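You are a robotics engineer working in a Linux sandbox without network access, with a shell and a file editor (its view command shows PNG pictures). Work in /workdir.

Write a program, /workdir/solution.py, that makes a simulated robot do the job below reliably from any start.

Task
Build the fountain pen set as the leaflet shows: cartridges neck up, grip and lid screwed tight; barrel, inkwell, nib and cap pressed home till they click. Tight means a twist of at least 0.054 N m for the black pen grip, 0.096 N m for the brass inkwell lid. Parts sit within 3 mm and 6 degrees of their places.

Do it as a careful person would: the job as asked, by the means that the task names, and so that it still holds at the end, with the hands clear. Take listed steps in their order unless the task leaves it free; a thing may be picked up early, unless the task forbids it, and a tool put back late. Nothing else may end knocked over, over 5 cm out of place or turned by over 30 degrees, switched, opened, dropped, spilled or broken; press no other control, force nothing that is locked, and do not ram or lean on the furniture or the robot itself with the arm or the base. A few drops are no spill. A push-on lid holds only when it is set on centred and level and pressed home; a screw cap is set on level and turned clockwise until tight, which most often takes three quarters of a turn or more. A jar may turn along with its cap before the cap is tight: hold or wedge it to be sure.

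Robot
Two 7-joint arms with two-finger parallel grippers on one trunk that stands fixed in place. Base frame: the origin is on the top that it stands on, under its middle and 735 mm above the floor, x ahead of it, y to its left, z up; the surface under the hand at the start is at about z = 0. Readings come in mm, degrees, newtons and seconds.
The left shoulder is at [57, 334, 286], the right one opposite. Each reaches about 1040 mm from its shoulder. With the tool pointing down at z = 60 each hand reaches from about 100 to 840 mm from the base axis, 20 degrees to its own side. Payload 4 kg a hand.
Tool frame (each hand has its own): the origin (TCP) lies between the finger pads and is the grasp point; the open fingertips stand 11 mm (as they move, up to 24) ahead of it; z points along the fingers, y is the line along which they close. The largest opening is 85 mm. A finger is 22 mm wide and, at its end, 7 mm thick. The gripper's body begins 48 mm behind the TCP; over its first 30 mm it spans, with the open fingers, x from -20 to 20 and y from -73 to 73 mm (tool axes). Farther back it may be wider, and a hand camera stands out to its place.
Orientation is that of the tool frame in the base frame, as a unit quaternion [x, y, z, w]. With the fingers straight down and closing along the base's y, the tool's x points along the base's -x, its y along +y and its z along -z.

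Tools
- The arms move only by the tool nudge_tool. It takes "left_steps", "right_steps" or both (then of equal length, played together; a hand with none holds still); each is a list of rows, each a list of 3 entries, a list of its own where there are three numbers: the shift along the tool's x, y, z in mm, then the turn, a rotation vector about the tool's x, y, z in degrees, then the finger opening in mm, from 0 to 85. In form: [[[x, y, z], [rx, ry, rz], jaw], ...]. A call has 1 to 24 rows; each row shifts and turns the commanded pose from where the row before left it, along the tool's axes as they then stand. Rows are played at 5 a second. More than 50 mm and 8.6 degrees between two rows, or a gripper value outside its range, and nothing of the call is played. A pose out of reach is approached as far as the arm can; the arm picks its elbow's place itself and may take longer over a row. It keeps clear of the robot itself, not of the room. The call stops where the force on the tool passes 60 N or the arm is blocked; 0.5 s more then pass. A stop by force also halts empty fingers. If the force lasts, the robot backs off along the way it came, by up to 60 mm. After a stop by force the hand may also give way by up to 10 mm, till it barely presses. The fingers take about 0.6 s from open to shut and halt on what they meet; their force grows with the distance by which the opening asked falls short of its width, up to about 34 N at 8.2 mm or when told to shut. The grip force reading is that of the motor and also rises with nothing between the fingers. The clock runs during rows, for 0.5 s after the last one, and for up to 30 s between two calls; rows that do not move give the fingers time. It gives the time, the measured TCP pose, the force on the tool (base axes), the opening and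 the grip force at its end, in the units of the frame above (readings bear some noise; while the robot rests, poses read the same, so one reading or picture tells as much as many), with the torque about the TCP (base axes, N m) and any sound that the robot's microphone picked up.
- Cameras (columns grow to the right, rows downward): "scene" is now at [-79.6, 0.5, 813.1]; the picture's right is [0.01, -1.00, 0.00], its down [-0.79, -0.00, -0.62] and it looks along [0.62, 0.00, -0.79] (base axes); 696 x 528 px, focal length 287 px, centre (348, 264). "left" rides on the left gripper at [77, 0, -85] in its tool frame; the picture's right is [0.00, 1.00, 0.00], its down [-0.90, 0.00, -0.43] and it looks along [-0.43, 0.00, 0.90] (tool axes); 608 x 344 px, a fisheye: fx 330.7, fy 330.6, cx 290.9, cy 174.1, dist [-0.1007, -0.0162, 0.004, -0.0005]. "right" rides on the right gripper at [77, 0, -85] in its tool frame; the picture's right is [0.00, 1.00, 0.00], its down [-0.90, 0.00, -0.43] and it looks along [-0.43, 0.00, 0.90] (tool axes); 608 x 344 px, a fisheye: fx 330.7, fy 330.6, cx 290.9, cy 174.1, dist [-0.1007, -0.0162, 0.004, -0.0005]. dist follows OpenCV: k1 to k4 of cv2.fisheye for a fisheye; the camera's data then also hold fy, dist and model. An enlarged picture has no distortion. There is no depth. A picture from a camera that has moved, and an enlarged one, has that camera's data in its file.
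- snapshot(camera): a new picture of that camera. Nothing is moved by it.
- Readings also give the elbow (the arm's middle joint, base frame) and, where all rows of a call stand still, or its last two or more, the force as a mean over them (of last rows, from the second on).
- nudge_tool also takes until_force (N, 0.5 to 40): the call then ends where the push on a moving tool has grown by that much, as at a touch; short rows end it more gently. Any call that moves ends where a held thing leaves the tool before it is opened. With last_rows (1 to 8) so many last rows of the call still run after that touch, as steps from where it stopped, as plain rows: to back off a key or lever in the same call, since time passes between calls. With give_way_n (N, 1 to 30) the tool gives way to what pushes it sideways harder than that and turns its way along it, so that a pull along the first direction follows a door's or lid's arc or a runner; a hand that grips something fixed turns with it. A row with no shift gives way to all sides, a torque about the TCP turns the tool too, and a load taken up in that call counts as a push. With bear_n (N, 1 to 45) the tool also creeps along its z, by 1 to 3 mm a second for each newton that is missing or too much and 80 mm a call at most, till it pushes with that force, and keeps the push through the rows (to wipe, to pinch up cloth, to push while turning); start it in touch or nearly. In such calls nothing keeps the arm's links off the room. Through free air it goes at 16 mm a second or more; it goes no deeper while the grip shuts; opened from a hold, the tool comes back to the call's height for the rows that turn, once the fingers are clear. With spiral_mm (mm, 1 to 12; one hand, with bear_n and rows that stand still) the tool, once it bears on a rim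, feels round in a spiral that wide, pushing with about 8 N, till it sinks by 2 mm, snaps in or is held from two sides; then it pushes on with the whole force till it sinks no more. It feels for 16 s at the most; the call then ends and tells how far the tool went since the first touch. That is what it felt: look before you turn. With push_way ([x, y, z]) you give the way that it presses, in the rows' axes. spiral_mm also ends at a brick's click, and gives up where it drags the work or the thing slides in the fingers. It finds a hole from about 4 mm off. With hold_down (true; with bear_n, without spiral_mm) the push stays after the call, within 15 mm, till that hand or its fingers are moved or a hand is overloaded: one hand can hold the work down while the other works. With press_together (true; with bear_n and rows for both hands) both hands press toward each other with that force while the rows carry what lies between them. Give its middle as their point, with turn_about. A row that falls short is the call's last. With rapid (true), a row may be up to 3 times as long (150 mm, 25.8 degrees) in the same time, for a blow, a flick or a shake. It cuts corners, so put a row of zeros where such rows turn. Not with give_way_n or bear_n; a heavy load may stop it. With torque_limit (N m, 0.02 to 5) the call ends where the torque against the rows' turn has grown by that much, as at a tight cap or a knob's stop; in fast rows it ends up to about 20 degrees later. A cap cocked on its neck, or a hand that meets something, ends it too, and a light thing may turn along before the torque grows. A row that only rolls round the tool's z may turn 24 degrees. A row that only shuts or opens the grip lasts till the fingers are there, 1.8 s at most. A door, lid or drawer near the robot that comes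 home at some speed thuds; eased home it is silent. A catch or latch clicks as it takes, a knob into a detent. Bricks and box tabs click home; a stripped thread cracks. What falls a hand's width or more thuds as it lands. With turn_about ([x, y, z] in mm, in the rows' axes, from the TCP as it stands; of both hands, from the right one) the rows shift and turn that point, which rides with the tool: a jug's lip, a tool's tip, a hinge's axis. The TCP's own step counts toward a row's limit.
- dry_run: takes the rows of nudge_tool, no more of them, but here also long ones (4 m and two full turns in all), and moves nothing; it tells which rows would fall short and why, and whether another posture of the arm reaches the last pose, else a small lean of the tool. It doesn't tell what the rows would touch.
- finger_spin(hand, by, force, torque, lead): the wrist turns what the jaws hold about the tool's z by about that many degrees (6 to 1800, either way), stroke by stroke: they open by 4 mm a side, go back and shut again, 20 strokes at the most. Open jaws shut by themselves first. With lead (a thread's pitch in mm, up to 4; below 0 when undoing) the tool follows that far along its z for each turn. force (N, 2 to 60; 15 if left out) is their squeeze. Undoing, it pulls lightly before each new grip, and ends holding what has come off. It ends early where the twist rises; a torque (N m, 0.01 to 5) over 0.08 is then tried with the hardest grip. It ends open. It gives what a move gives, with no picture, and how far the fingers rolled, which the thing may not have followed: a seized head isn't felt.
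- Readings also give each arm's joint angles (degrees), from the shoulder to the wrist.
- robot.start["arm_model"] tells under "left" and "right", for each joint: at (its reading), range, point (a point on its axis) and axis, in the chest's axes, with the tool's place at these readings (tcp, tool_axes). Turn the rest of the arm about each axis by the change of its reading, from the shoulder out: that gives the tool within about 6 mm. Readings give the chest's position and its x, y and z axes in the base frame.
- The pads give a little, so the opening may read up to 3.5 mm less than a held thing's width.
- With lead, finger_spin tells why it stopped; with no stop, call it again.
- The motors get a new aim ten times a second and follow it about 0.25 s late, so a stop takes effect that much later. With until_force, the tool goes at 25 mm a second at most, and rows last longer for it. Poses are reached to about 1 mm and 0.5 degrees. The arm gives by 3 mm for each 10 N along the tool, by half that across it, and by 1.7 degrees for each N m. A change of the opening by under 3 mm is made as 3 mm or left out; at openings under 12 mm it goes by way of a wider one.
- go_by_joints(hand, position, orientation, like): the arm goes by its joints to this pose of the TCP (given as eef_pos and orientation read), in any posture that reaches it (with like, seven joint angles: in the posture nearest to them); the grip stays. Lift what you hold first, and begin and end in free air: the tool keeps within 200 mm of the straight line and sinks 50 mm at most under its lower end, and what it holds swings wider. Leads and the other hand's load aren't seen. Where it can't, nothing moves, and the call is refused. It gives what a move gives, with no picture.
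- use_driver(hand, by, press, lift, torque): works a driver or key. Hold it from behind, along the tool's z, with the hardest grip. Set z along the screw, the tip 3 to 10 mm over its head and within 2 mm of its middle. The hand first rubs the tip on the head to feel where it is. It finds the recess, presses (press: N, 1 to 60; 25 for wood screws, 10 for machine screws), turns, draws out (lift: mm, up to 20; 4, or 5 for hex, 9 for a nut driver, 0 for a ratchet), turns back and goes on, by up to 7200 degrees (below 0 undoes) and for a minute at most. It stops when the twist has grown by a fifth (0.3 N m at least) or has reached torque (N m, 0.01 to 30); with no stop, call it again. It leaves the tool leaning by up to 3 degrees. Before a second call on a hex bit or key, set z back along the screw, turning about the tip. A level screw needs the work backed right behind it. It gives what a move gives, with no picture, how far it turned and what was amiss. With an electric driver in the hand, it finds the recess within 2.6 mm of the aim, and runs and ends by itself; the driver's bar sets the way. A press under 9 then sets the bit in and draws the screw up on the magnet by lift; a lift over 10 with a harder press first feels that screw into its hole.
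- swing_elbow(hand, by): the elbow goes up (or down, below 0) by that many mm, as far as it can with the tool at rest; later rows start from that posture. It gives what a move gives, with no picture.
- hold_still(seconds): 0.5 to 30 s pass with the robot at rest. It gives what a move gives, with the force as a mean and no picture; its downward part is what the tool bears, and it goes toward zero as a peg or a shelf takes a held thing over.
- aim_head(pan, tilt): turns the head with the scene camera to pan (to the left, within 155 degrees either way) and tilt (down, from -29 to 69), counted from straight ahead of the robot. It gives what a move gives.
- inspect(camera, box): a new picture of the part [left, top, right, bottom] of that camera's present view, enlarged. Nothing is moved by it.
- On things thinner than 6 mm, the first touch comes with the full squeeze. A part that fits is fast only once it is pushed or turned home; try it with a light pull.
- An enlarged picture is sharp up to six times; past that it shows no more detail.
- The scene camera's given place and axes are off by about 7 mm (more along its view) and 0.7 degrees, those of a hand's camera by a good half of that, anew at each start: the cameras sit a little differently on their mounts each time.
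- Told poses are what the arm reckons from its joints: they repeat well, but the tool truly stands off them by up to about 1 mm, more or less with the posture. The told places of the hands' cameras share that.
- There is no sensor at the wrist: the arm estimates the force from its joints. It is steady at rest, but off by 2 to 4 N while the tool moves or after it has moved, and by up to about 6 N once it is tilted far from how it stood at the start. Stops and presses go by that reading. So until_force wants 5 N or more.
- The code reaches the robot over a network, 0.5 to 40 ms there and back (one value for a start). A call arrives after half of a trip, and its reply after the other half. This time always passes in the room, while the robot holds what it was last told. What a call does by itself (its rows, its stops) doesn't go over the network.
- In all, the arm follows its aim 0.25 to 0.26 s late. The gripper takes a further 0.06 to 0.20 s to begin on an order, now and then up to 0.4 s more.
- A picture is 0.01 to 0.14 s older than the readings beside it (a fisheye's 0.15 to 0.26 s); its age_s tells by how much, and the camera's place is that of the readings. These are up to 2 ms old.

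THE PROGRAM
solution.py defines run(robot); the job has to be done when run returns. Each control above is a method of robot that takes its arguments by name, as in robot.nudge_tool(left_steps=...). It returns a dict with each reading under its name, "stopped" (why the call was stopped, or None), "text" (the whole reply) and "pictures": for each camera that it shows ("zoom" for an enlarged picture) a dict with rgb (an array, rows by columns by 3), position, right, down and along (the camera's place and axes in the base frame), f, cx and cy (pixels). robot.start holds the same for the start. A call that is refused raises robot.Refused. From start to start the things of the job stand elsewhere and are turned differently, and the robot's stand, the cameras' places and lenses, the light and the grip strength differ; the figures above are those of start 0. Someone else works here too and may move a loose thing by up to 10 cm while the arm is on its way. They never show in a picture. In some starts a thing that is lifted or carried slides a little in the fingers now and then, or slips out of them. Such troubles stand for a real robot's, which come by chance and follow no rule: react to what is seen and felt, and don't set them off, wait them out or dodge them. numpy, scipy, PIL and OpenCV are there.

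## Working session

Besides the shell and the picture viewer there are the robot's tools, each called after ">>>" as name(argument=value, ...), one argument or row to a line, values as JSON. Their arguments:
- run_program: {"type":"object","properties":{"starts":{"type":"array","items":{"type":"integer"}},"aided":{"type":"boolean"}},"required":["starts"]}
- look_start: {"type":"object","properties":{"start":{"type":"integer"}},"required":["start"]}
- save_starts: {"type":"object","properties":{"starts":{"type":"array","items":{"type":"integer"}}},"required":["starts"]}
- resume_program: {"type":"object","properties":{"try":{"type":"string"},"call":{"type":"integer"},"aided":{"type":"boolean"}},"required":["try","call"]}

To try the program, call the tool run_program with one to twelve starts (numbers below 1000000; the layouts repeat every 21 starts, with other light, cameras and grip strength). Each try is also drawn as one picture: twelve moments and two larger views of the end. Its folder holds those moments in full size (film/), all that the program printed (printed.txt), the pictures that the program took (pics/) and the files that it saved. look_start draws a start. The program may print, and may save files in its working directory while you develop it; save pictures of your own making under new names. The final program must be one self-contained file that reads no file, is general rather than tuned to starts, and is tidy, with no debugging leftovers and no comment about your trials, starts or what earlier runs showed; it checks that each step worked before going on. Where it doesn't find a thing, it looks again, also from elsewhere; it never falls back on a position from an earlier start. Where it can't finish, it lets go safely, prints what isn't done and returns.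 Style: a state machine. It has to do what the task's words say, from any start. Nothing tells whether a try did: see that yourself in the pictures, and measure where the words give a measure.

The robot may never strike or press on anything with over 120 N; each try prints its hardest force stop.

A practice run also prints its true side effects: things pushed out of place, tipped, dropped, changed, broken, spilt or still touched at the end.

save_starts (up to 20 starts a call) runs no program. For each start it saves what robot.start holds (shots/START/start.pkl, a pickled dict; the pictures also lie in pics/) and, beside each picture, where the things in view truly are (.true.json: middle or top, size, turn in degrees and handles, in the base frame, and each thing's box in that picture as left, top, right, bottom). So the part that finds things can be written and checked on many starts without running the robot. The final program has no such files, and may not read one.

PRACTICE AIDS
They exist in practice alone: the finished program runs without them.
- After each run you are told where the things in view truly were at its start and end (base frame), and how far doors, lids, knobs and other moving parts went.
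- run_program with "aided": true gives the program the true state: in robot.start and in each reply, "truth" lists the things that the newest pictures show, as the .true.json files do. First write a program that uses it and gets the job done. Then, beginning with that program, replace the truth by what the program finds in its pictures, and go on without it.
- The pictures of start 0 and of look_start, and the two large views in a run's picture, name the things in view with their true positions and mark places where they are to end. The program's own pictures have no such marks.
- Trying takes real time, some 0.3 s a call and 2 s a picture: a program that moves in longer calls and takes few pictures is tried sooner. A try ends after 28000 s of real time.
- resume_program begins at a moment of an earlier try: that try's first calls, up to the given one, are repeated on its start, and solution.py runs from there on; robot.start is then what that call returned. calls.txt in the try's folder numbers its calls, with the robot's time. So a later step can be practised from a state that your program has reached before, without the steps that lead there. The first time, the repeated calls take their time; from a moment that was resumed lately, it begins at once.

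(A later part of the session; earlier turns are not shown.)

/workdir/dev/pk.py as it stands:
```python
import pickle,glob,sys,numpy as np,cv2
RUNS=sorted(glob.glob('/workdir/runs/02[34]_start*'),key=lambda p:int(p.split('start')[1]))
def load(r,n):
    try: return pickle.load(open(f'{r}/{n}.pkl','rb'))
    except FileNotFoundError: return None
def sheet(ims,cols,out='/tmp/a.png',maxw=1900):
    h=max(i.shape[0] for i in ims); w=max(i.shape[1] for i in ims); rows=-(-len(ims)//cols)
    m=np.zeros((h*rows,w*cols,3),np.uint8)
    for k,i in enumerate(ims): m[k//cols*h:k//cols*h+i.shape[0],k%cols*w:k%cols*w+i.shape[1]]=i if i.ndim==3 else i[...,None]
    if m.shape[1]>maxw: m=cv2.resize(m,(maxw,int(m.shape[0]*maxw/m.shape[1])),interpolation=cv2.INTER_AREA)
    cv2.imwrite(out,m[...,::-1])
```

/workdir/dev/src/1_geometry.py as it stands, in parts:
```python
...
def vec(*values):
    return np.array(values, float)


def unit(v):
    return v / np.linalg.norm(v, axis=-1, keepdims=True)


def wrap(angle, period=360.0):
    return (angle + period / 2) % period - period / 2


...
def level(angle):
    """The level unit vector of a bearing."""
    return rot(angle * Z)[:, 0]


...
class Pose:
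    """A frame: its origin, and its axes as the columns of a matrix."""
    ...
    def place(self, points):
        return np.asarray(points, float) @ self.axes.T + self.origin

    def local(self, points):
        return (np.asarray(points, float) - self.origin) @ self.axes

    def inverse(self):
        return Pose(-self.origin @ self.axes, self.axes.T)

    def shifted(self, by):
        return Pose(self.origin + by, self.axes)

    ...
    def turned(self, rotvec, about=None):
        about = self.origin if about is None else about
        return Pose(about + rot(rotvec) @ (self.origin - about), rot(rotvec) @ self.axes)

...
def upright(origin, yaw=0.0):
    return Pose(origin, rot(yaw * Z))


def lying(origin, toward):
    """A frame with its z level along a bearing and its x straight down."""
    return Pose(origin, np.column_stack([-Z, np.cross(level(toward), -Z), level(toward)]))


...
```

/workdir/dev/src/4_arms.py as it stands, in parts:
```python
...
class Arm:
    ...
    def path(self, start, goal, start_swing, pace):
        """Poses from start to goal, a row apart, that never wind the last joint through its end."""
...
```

View /tmp/a.png

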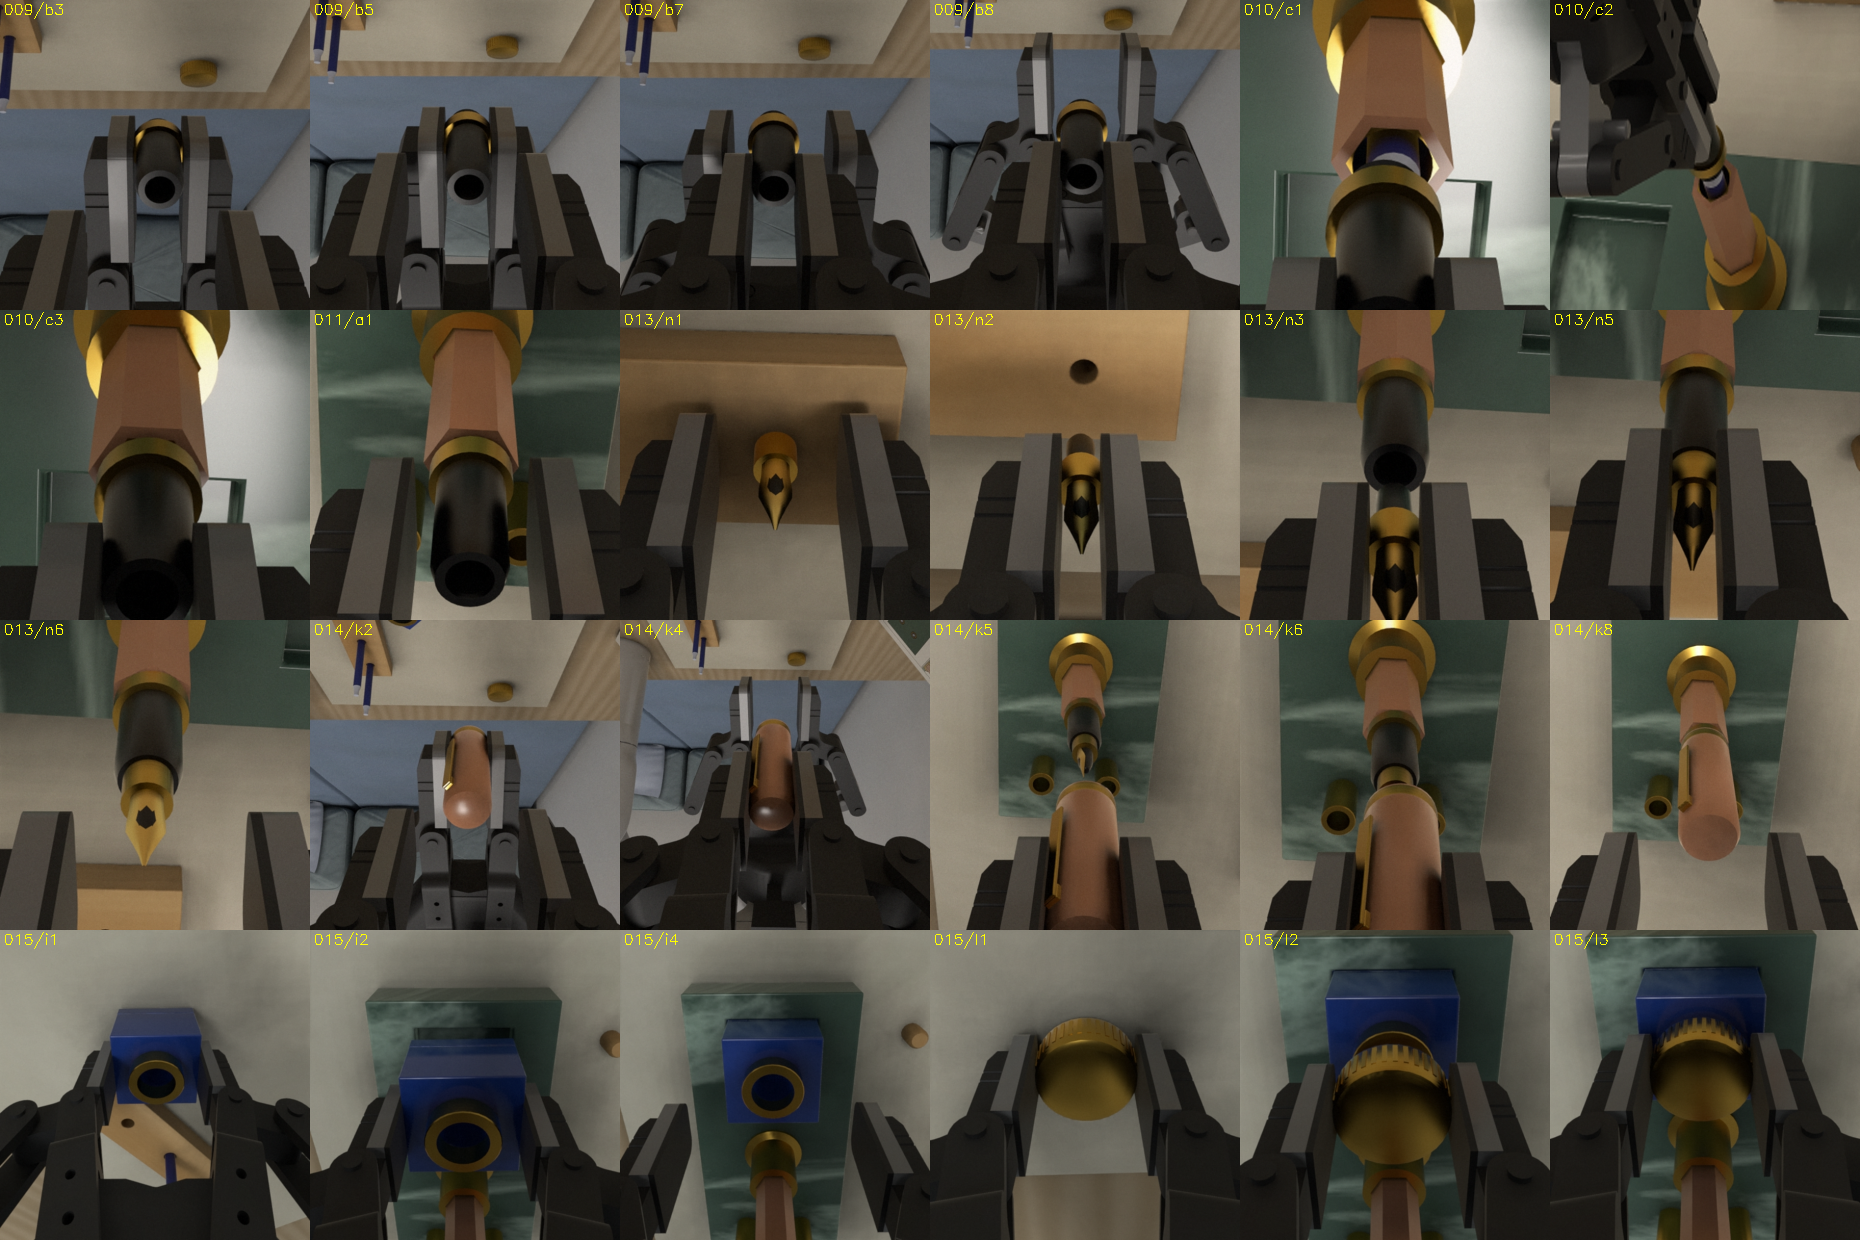

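```bash
cd /workdir/dev; cat > src/2_shapes.py <<'E'
# ------------------------------------------------------------------ shapes

BOARD_TOP = 9.0


class Solid:
    """A convex body between two outlines, given counter-clockwise, at two heights."""

    def __init__(self, material, heights, foot, top=None):
        self.material, self.smooth = material, len(foot) > 8
        self.foot, self.top = (np.column_stack([outline, np.full(len(foot), z)])
                               for outline, z in zip((foot, foot if top is None else top), heights))
        self.sides = unit(np.cross(np.roll(self.foot, -1, 0) - self.foot, self.top - self.foot))
        self.normals = np.vstack([self.sides, -Z, Z])
        self.offsets = np.r_[(self.sides * self.foot).sum(1), -heights[0], heights[1]]

    @property
    def corners(self):
        return np.vstack([self.foot, self.top])

    def hides(self, points, eye):
        depth = self.offsets - 0.1 - points @ self.normals.T
        rate = (eye - points) @ self.normals.T + 1e-9
        enter = np.where(rate < 0, depth / rate, 0).max(1)
        leave = np.where(rate > 0, depth / rate, 1).min(1)
        return enter < leave

    def edges(self, eye, spacing):
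        """Points on the rims and on those sides that show as lines, with the lines' directions."""
        facing = ((eye - self.foot) * self.sides).sum(1) > 0
        shown = facing != np.roll(facing, 1) if self.smooth else facing | np.roll(facing, 1)
        starts = np.vstack([self.foot, self.top, self.foot[shown]])
        spans = np.vstack([np.roll(self.foot, -1, 0), np.roll(self.top, -1, 0), self.top[shown]]) - starts
        ends = np.r_[0, np.cumsum(np.linalg.norm(spans, axis=1))]
        line, share = np.divmod(np.interp(np.arange(spacing / 2, ends[-1], spacing), ends, np.arange(len(ends))), 1)
        line = line.astype(int)
        return starts[line] + share[:, None] * spans[line], unit(spans[line])

    def skin(self, spacing):
        """Points spread over the whole surface."""
        count = len(self.foot)
        around = np.r_[0, np.cumsum(np.linalg.norm(np.roll(self.foot, -1, 0) - self.foot, axis=1))]
        along = np.arange(spacing / 2, around[-1], spacing)
        foot, top = (np.column_stack([np.interp(along, around, ring[np.arange(count + 1) % count, k]) for k in range(3)])
                     for ring in (self.foot, self.top))
        levels = round((top[0, 2] - foot[0, 2]) / spacing + 0.3)
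        points = [foot + (k + 0.5) / levels * (top - foot) for k in range(levels)]
        for ring in (self.foot, self.top):
            low, high = ring.min(0), ring.max(0)
            cells = np.maximum(np.round((high - low) / spacing), 1)
            grid = low + (np.indices(cells.astype(int)).reshape(3, -1).T + 0.5) * (high - low) / cells
            points.append(grid[(grid @ self.normals.T < self.offsets + 1e-6).all(1)])
        return np.vstack(points)


def circle(radius, at=(0, 0), corners=36, first=0.0):
    angles = np.radians(first + np.arange(corners) * 360 / corners)
    return radius * np.column_stack([np.cos(angles), np.sin(angles)]) + at


def hexagon(flats):
    return circle(flats / np.sqrt(3), corners=6, first=30)


def oblong(half_x, half_y, at=(0, 0)):
    return vec((1, 1), (-1, 1), (-1, -1), (1, -1)) * (half_x, half_y) + at


def rod(material, heights, radius, top_radius=None, at=(0, 0)):
    return Solid(material, heights, circle(radius, at), circle(top_radius or radius, at))


def mouth(height, outline, material="hole"):
    """The opening of a hole, as a thin patch on the face that it is sunk in."""
    return Solid(material, (height - 0.15, height + 0.15), outline)


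class Shape:
    """A thing made of solids, with its foot at z = 0; `grain` is the spacing of its sample points."""

    def __init__(self, grain, *solids):
        self.grain, self.solids = grain, solids
        self.corners = np.vstack([solid.corners for solid in solids])
        self.length = float(np.round(self.corners[:, 2].max()))
        skins = [solid.skin(2 * grain) for solid in solids]
        self.skin = np.vstack(skins)
        self.materials = np.repeat([solid.material for solid in solids], [len(skin) for skin in skins])

    def hides(self, points, eye):
        return np.any([solid.hides(points, eye) for solid in self.solids], 0)

    def edges(self, eye):
        points, directions = map(np.vstack, zip(*(solid.edges(eye, self.grain) for solid in self.solids)))
        shown = ~self.hides(points, eye)
        return points[shown], directions[shown]


BARREL = Shape(1.2, Solid("peach", (0, 70), hexagon(14.7)), mouth(70, circle(5.5)))
CARTRIDGE = Shape(0.8, rod("blue", (0, 62), 3.65), rod("pale", (62, 67), 3.65, 2.3), rod("pale", (67, 73), 2.3))
GRIP = Shape(0.7, rod("black", (0, 7), 5.0), rod("brass", (7, 11.5), 7.1), rod("black", (11.5, 31), 5.85),
             rod("black", (31, 35), 5.85, 5.2), mouth(35, circle(3.3)))
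NIB = Shape(0.5, rod("black", (0, 10), 3.0), rod("brass", (10, 16), 4.1), rod("black", (16, 29), 2.2, 1.2, (0, 0.8)),
            Solid("brass", (16, 24), oblong(2.5, 0.4, (0, -1.3)), oblong(3.5, 0.4, (0, -1.3))),
            Solid("brass", (24, 34), oblong(3.5, 0.4, (0, -1.3)), oblong(0.2, 0.4, (0, -1.3))))
CAP = Shape(1.0, mouth(0, circle(6.3)), rod("brass", (0.5, 5), 8.1), rod("peach", (0, 51.5), 8.0),
            rod("peach", (51.5, 54), 8.0, 6.0), Solid("brass", (16, 47), oblong(0.6, 1.5, (9.4, 0))))
INKWELL = Shape(1.5, Solid("blue", (0, 32), oblong(21, 21)), rod("brass", (32, 40), 12.5), mouth(40, circle(9)))
LID = Shape(1.2, rod("brass", (0, 11.5), 16), rod("brass", (11.5, 13), 15, 9))
STAND = Shape(2.0, Solid("green", (0, 21), oblong(92, 42)), mouth(21, oblong(22, 22, (-58, 0)), "green"),
              rod("brass", (21, 24), 16), rod("brass", (24, 48), 12), mouth(48, hexagon(15.3)),
              *(rod("brass", (21, 42), 6, at=(58, y)) for y in (-18, 18)),
              *(mouth(42, circle(4.2, (58, y))) for y in (-18, 18)))
BOARD = Shape(8.0, Solid("cream", (-BOARD_TOP, 0), oblong(380, 150)))
PEN_RACK = Shape(2.5, Solid("wood", (0, 14), oblong(73, 20)), mouth(14, circle(5.5)))
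CARTRIDGE_RACK = Shape(2.5, Solid("wood", (0, 14), oblong(68, 20)))
PEG = Shape(1.0, rod("wood", (0, 12), 5))


E
cat > src/3_vision.py <<'E'
# ------------------------------------------------------------------ vision

# A material's logarithmic brightness, redness and blueness, against the board's.
TONES = {
    "cream": ((-0.5, 0.5), (-0.06, 0.06), (-0.08, 0.08)),
    "wood": ((-0.8, 0.3), (0.12, 0.28), (-0.55, -0.22)),
    "peach": ((-1.2, 0.4), (0.26, 0.7), (-0.3, 0.05)),
    "brass": ((-1.6, 0.7), (0.08, 0.5), (-2.5, -0.6)),
    "blue": ((-2.5, 0.0), (-1.0, 0.2), (0.35, 2.0)),
    "green": ((-1.8, 0.2), (-0.7, -0.14), (-0.15, 0.2)),
    "black": ((-3.5, -1.0), (-0.2, 0.25), (-0.3, 0.3)),
    "hole": ((-3.5, -0.8), (-2.0, 2.0), (-2.0, 2.0)),
    "pale": ((-0.4, 0.6), (-0.15, 0.03), (0.1, 0.45)),
}
TONE_SLACK = vec(0.3, 0.06, 0.1)
EDGE_WEIGHTS = vec(1.0, 3.0, 1.5)


def tones_of(rgb):
    red, green, blue = np.moveaxis(np.log(rgb.astype(np.float32) + 6), -1, 0)
    return np.stack([green, red - green, blue - green], -1)


def sample(image, pixels):
    flat = pixels.reshape(-1, pixels.shape[-2], 2).astype(np.float32)
    return cv2.remap(image, flat, None, cv2.INTER_LINEAR).reshape(pixels.shape[:-1] + image.shape[2:])


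class Picture:
    """An enlarged picture, with its camera's pose and what hides things from it."""

    def __init__(self, shot, camera, board_tone=(0, 0, 0), screens=()):
        self.camera, self.screens = camera, list(screens)
        self.focal, self.centre = shot["f"], vec(shot["cx"], shot["cy"]) - 0.5
        self.size = vec(*shot["rgb"].shape[1::-1])
        self.tones = cv2.GaussianBlur(tones_of(shot["rgb"]), (0, 0), 0.8) - np.float32(board_tone)
        self.maps = {}

    def project(self, points):
        seen = self.camera.local(points)
        return self.centre + self.focal * seen[..., :2] / np.maximum(seen[..., 2:], 1)

    def lift(self, pixel, height):
        """The point at a given height that shows at a pixel."""
        ray = self.camera.axes @ np.r_[(pixel - self.centre) / self.focal, 1]
        return self.camera.origin + ray * (height - self.camera.origin[2]) / ray[2]

    def scale(self, point):
        """Pixels for each mm."""
        return self.focal / self.camera.local(point)[2]

    def shows(self, points):
        pixels = self.project(points)
        shown = ((pixels > 2) & (pixels < self.size - 3)).all(-1)
        for shape, pose in self.screens:
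            shown &= ~shape.hides(pose.local(points), pose.local(self.camera.origin))
        return shown

    def likeness(self, material):
        """From 0 to 1 for each pixel: how well its colour goes with a material."""
        if material not in self.maps:
            low, high = np.float32(TONES[material]).T
            beyond = np.maximum(np.maximum(low - self.tones, self.tones - high), 0) / np.float32(TONE_SLACK)
            self.maps[material] = np.exp(-(beyond ** 2).sum(-1))
        return self.maps[material]

    def lines(self, blur):
        """For each pixel, the doubled angle of the edge there as a vector up to 1 long."""
        blur = round(max(blur, 0.8), 1)
        if blur not in self.maps:
            soft = cv2.GaussianBlur(self.tones * np.float32(EDGE_WEIGHTS), (0, 0), blur)
            down, right = (blur * slope for slope in np.gradient(soft, axis=(0, 1)))
            power = (right ** 2 + down ** 2).sum(-1, keepdims=True) + 0.06 ** 2
            self.maps[blur] = np.stack([(right ** 2 - down ** 2).sum(-1), 2 * (right * down).sum(-1)], -1) / power
        return self.maps[blur]

    def outline(self, shape, pose):
        """The shape's edge points that show, in its own frame, and the edges' normals in the picture."""
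        points, directions = shape.edges(pose.local(self.camera.origin))
        shown = self.shows(pose.place(points))
        points, directions = points[shown], directions[shown]
        along = unit(self.project(pose.place(points + 0.1 * directions)) - self.project(pose.place(points)) + 1e-9)
        return points, along[:, ::-1] * (1, -1)

    def scores(self, shape, pose, shifts=np.zeros((1, 3)), blur=0.5):
        """From 0 to 1 for each shift of the pose: how well the shape's edges and colours show there."""
        points, normals = self.outline(shape, pose)
        shown = ~shape.hides(shape.skin, pose.local(self.camera.origin)) & self.shows(pose.place(shape.skin))
        if len(points) < 20 or shown.sum() < 5:
            return np.zeros(len(shifts))
        doubled = np.column_stack([normals[:, 0] ** 2 - normals[:, 1] ** 2, 2 * normals.prod(1)])
        found = sample(self.lines(blur * self.scale(pose.origin)), self.project(pose.place(points) + shifts[:, None]))
        edges = (found * doubled).sum(-1).mean(1)
        colours, weights = [], []
        for material in set(shape.materials[shown]):
            spots = pose.place(shape.skin[shown & (shape.materials == material)])
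            colours.append(sample(self.likeness(material), self.project(spots + shifts[:, None])).mean(1))
            weights.append(np.sqrt(len(spots)))
        return (edges + np.average(colours, 0, weights)) / 2

    def crossings(self, pixels, normals, reach):
        """For each pixel, the offset along its normal to the clearest edge near it, and that edge's weight."""
        steps = np.linspace(-reach - 1, reach + 1, int(4 * reach) + 5)
        rows = sample(self.tones, pixels[:, None] + steps[:, None] * normals[:, None]) * EDGE_WEIGHTS
        slope = np.linalg.norm(rows[:, 2:] - rows[:, :-2], axis=-1)
        steps = steps[1:-1]
        peaks = (slope[:, 1:-1] >= slope[:, :-2]) & (slope[:, 1:-1] > slope[:, 2:])
        merit = peaks * slope[:, 1:-1] / (slope[:, 1:-1] + 0.1) * np.exp(-(steps[1:-1] / reach) ** 2)
        best = merit.argmax(1)
        before, at, after = (slope[np.arange(len(best)), best + k] for k in range(3))
        between = (before - after) / (2 * np.minimum(before - 2 * at + after, -1e-6))
        return steps[best + 1] + np.clip(between, -1, 1) * (steps[1] - steps[0]), merit.max(1)


def search(picture, shape, poses, reach, step=1.5, plane=(X, Y)):
    """The best of the poses, each tried all over a disc in a plane, and its score."""
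    ticks = np.arange(-(reach // step), reach // step + 1) * step
    shifts = np.array([a * plane[0] + b * plane[1] for a in ticks for b in ticks if np.hypot(a, b) <= reach])
    tried = [(picture.scores(shape, pose, shifts, 0.6 * step), pose) for pose in poses]
    scores, pose = max(tried, key=lambda entry: entry[0].max())
    return pose.shifted(shifts[scores.argmax()]), scores.max()


def refine(picture, shape, start, give, frame=np.eye(3), reaches=(2.0, 1.2, 0.7, 0.5), about=None):
    """Fits the shape's edges to the picture's.

    `give` tells how far the pose may leave its start: along the frame's three axes, then round them.
    """
    about = start.place(shape.length / 2 * Z) if about is None else about
    scale = picture.scale(about)

    def moved(change):
        return start.turned(frame @ (change[3:] * give[3:]), about).shifted(frame @ (change[:3] * give[:3]))

    def misfit(change):
        gaps = ((picture.project(moved(change).place(points)) - pixels) * normals).sum(1) - offsets
        gaps = gaps / (0.25 * reach)
        return np.r_[np.sign(gaps) * np.sqrt(weights * np.log1p(gaps ** 2) * 60 / len(gaps)), change]

    change = np.zeros(6)
    for reach in np.maximum(np.multiply(reaches, scale), 1.5):
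        points, normals = picture.outline(shape, moved(change))
        if len(points) < 20:
            break
        pixels = picture.project(moved(change).place(points))
        offsets, weights = picture.crossings(pixels, normals, reach)
        change = least_squares(misfit, change, method="lm", max_nfev=60).x
    return moved(change)


E
cat > lib.py <<'E'
import glob,sys
sys.path.insert(0,'/workdir/dev')
from pk import *
for _f in sorted(glob.glob('/workdir/dev/src/[0-9]_*.py')): exec(compile(open(_f).read(),_f,'exec'))
np.set_printoptions(precision=2,suppress=True,linewidth=220)
_a=np.radians(25.5); MNT=Pose((76.9,-.1,-84.45),np.array([[0,1,0],[-np.cos(_a),0,-np.sin(_a)],[-np.sin(_a),0,np.cos(_a)]]).T)
def told(d): return Pose(d['position'],Rotation.from_matrix(np.column_stack([d['right'],d['down'],d['along']])).as_matrix())
def draw(d,pic,items,size=None,col=(0,255,0)):
    k=2; im=cv2.resize(d['rgb'],None,fx=k,fy=k,interpolation=cv2.INTER_CUBIC); P=[]
    for sh,po in items:
        pts,_=pic.outline(sh,po); u=(pic.project(po.place(pts))+.5)*k-.5; P.append(u)
        for a in u: cv2.circle(im,(int(round(a[0]*8)),int(round(a[1]*8))),10,col,-1,cv2.LINE_AA,3)
    if size and len(np.vstack(P)):
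        P=np.vstack(P); c=(P.min(0)+P.max(0))/2; h=(P.max(0)-P.min(0)).max()*.6+10
        M=np.array([[1,0,h-c[0]],[0,1,h-c[1]]])*size/(2*h); im=cv2.warpAffine(cv2.GaussianBlur(im,(0,0),max(.1,h/size*.7)),M,(size,size),flags=cv2.INTER_LINEAR)
    return im
def tpose(name,o):
    c=np.array(o['centre'],float); z0=o['foot_top_z'][0]
    if name=='grip' and o['tilt']>45:
        p=lying(c,o['yaw']); p=p.turned(np.cross(Z,level(o['yaw']))*(o['tilt']-90)); return Pose(c-17.5*p.axes[:,2],p.axes)
    if name=='cap' and o['tilt']>45:
        p=lying(c,o['yaw']-90); p=Pose(c,np.column_stack([level(o['yaw']),np.cross(p.axes[:,2],level(o['yaw'])),p.axes[:,2]])); return Pose(c-27*p.axes[:,2]-p.axes[:,0],p.axes)
    return upright([c[0],c[1],z0],o['yaw'])
E
cat > /tmp/t.py <<'E'
import sys; sys.path.insert(0,'/workdir/dev')
from lib import *
SH=dict(cap=CAP,stand=STAND,nib=NIB,barrel=BARREL,grip=GRIP,inkwell=INKWELL,lid=LID,cart=CARTRIDGE)
ims=[]
for r in RUNS[1:3]:
  for n,sh in SH.items():
    d=load(r,n+'_near'); pic=Picture(d,told(d))
    if n=='cart': o=max([o for o in d['T']['carts'].values()],key=lambda o:o['centre'][1])
    else: o=d['T'][n]
    p=tpose(n,o); t0=time.time(); q,s=search(pic,sh,[p],6); t1=time.time()
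    q=refine(pic,sh,q,vec(5,5,.5,.2,.2,5)); print(n,s,q.origin-p.origin,wrap(q.yaw-p.yaw),'%.2f %.2f'%(t1-t0,time.time()-t1))
    ims.append(draw(d,pic,[(sh,q)],460))
sheet(ims,4)
E
python3 /tmp/t.py
```

```text
cap 0.3593176061655192 [ 0.23 -0.24  0.08] -0.4349275589968613 0.10 0.04
stand 0.37229063901377063 [-3.27  3.44  0.25] 0.2542322978207494 0.09 0.04
nib 0.17734308537347437 [ 1.26  1.04 -0.01] 1.4516777902028366 0.07 0.05
barrel 0.29555103443762903 [0.58 1.29 0.28] -1.2219246930813483 0.07 0.03
grip 0.25005010928890165 [-6.16  0.65 -0.14] 0.09231643938827006 0.07 0.04
inkwell 0.38153592739572256 [-5.43 -2.41 -0.24] -0.041850887543148474 0.08 0.03
lid 0.36249255547608267 [-1.69  4.51  0.04] 0.6787946869137045 0.05 0.03
cart 0.27490781956724214 [3.69 1.53 0.14] 0.8510461269053451 0.06 0.04
cap 0.37972615790304415 [-0.09  3.78  0.48] -0.41982857261510276 0.08 0.04
stand 0.4228209721022876 [0.19 0.4  0.84] 0.4408155354254575 0.09 0.04
nib 0.27634856400277313 [-0.78  3.48 -0.04] -4.060537328643704 0.07 0.04
barrel 0.24440804613931497 [ 4.04 -0.94  0.66] 0.16189441770649182 0.07 0.04
grip 0.2103304533297689 [-2.11  2.2  -0.28] 0.43738514212083146 0.09 0.03
inkwell 0.40523888197074415 [-1.04  1.54  0.4 ] 0.8351154193071295 0.08 0.03
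lid 0.36396969494536796 [-1.06  1.38  0.06] 0.1115189465789399 0.05 0.03
cart 0.28176812464877304 [-2.    0.78  0.37] -1.2406921813720828 0.07 0.03
```

View /tmp/a.png

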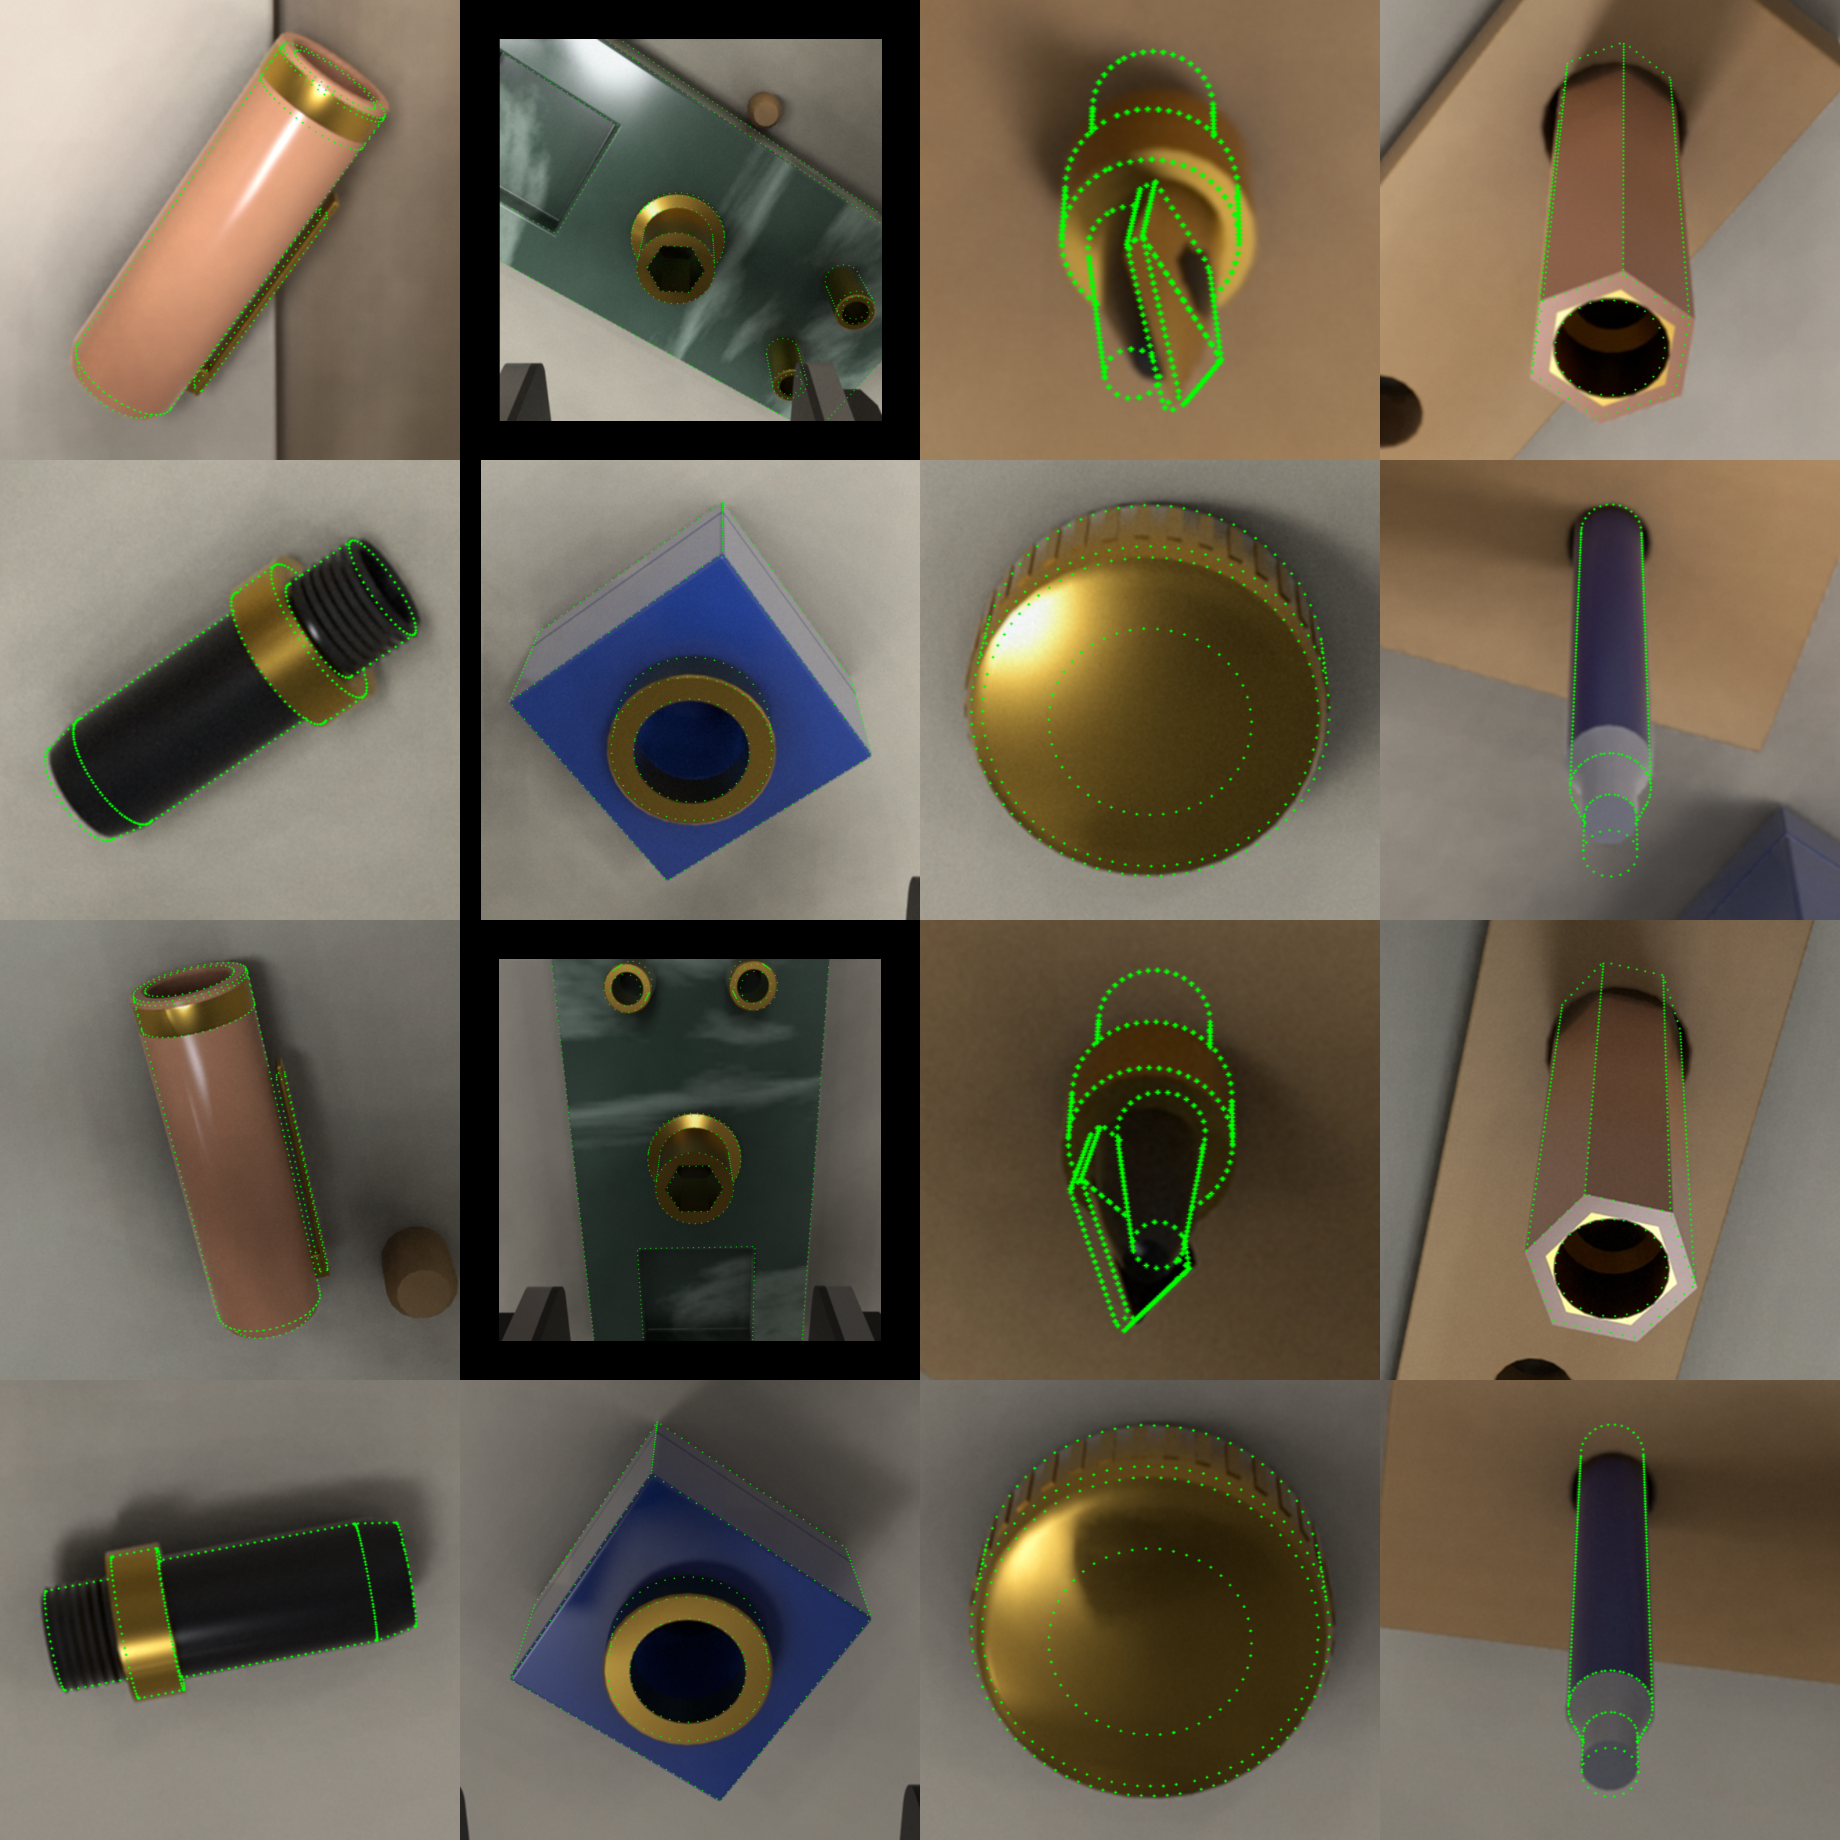

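```bash
cd /workdir/dev; python3 -c "
from pk import *
ims=[]
for r in (RUNS[1],RUNS[4]):
  im=load(r,'cal_left')['rgb']; im=(255*(im/255.)**.6).astype(np.uint8)
  ims.append(cv2.resize(im[225:608],None,fx=2.4,fy=2.4,interpolation=cv2.INTER_CUBIC))
sheet(ims,1)
"
```

```text
(no output)
```

View /tmp/a.png

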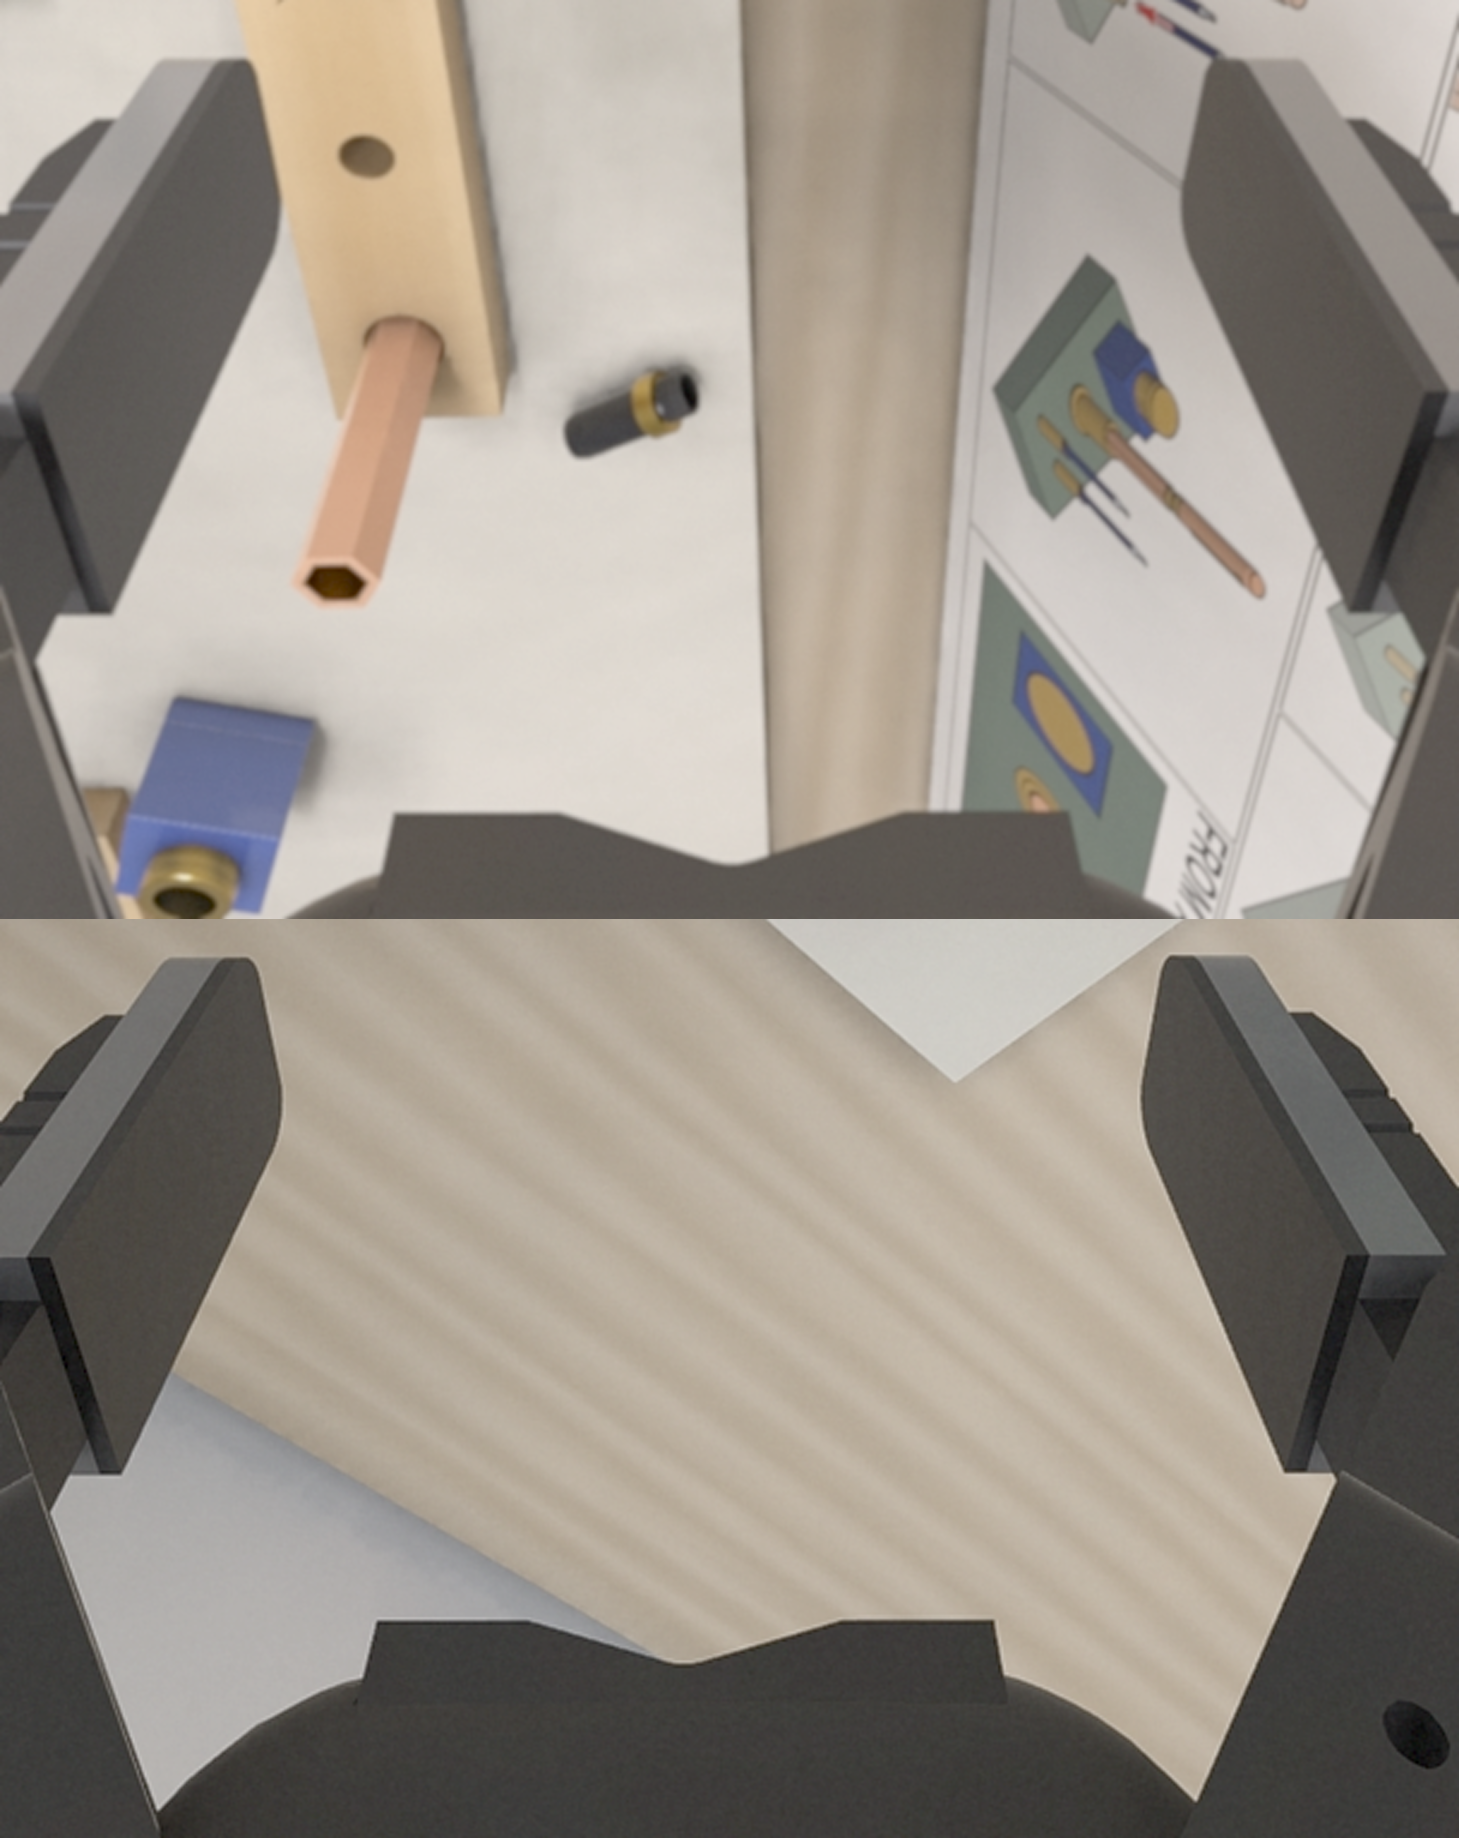

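```bash
cd /workdir/dev; python3 - <<'E'
s=open('src/2_shapes.py').read()
s=s.replace('''

BARREL = ''','''

class Wire:
    """Lines that always show, each with its mirror image in y."""

    length = 0.0

    def __init__(self, *lines):
        ends = np.vstack([vec(*lines), vec(*lines) * (1, -1, 1)])
        self.points = np.vstack([np.linspace(a, b, 12) for a, b in ends])
        self.directions = np.repeat(unit(ends[:, 1] - ends[:, 0]), 12, 0)

    def edges(self, eye):
        return self.points, self.directions


BARREL = ''',1)
open('src/2_shapes.py','w').write(s)
E
cat > calw.py <<'E'
from lib import *
def wire(p):
    w,zt,hw,zb,tz,lay,th,px,pz,pw,pn,nd=p
    return Wire(((hw-1.5,w+1,zt-tz),(hw-1.5,w+6,zt-tz)),((7,w,zt),(-7,w,zt)),((-hw,w,6),(-hw,w,-24)),((-hw,w+.3,zb),(-hw,w+2.3,zb)),((hw,w+2,zb),(hw,w+4.5,zb)),
      ((hw,w+lay,6),(hw,w+lay,-22)),((hw,w+th,7),(hw,w+th,-12)),((px,pn+.8,pz),(px,pw-.6,pz)),((px,.2*pn,pz-.8*nd),(px,.9*pn,pz-.1*nd)),((px,pw,pz-.5),(px,pw,pz-3)))
p0=vec(42.65,11,10.92,-26.35,1.3,1.57,6.6,17,-48,12,6,1.6)
D=[(r,h,load(r,'cal_'+h)) for r in RUNS for h in('left','right')]
pics=[Picture(d,MNT) for _,_,d in D]
def esearch(pic,W,reach=6):
    t=np.arange(-reach,reach+.1,.5); sh=np.array([a*MNT.axes[:,0]+b*MNT.axes[:,1]+c*MNT.axes[:,2] for a in t for b in t for c in(-3,0,3)])
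    pts,n=pic.outline(W,Pose()); dbl=np.column_stack([n[:,0]**2-n[:,1]**2,2*n.prod(1)])
    s=(sample(pic.lines(2.5),pic.project(pts+sh[:,None]))*dbl).sum(-1).mean(1); return Pose(sh[s.argmax()]),s.max()
if __name__=='__main__':
    W=wire(p0); W.points=W.points; 
    Wp=Wire(*[(W.points[12*k],W.points[12*k+11]) for k in range(7)])
    poses=[refine(pic,Wp,esearch(pic,Wp)[0],vec(3,3,3,.6,.6,.6),about=MNT.origin,reaches=np.array([1.5,1,.6,.5])*0+1e-9) for pic in pics] if 0 else [refine(pic,Wp,esearch(pic,Wp)[0],vec(3,3,3,.6,.6,.6)) for pic in pics]
    print(np.mean([q.origin for q in poses],0),np.std([q.origin for q in poses],0))
    ims=[draw(D[k][2],pics[k],[(W,poses[k])])[400:] for k in(2,8)]
    sheet(ims,1)
    for k in(2,8):
      for uv in {2:[(164.5,564),(233,564),(304,585),(446,563)],8:[(157,517),(220,517),(284,535),(414,517)]}[k]:
        pc=pics[k]; c=poses[k].inverse()@MNT; q=Picture(D[k][2],c); print(q.lift(vec(*uv),-48),q.lift(vec(*uv),-49.5))
E
python3 calw.py
```

```text
[-0.57 -0.84  0.35] [2.1  2.84 2.34]
[  8.38 -15.5  -48.  ] [ 11.4  -14.79 -49.5 ]
[  8.36  -7.88 -48.  ] [ 11.38  -7.51 -49.5 ]
[  4.1    0.03 -48.  ] [  7.31   0.03 -49.5 ]
[  8.49  15.85 -48.  ] [ 11.51  15.13 -49.5 ]
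[  9.4 -15.6 -48. ] [ 12.04 -14.88 -49.5 ]
[  9.39  -7.96 -48.  ] [ 12.03  -7.54 -49.5 ]
[  5.67  -0.27 -48.  ] [  8.46  -0.15 -49.5 ]
[  9.35  15.57 -48.  ] [ 11.99  15.06 -49.5 ]
```

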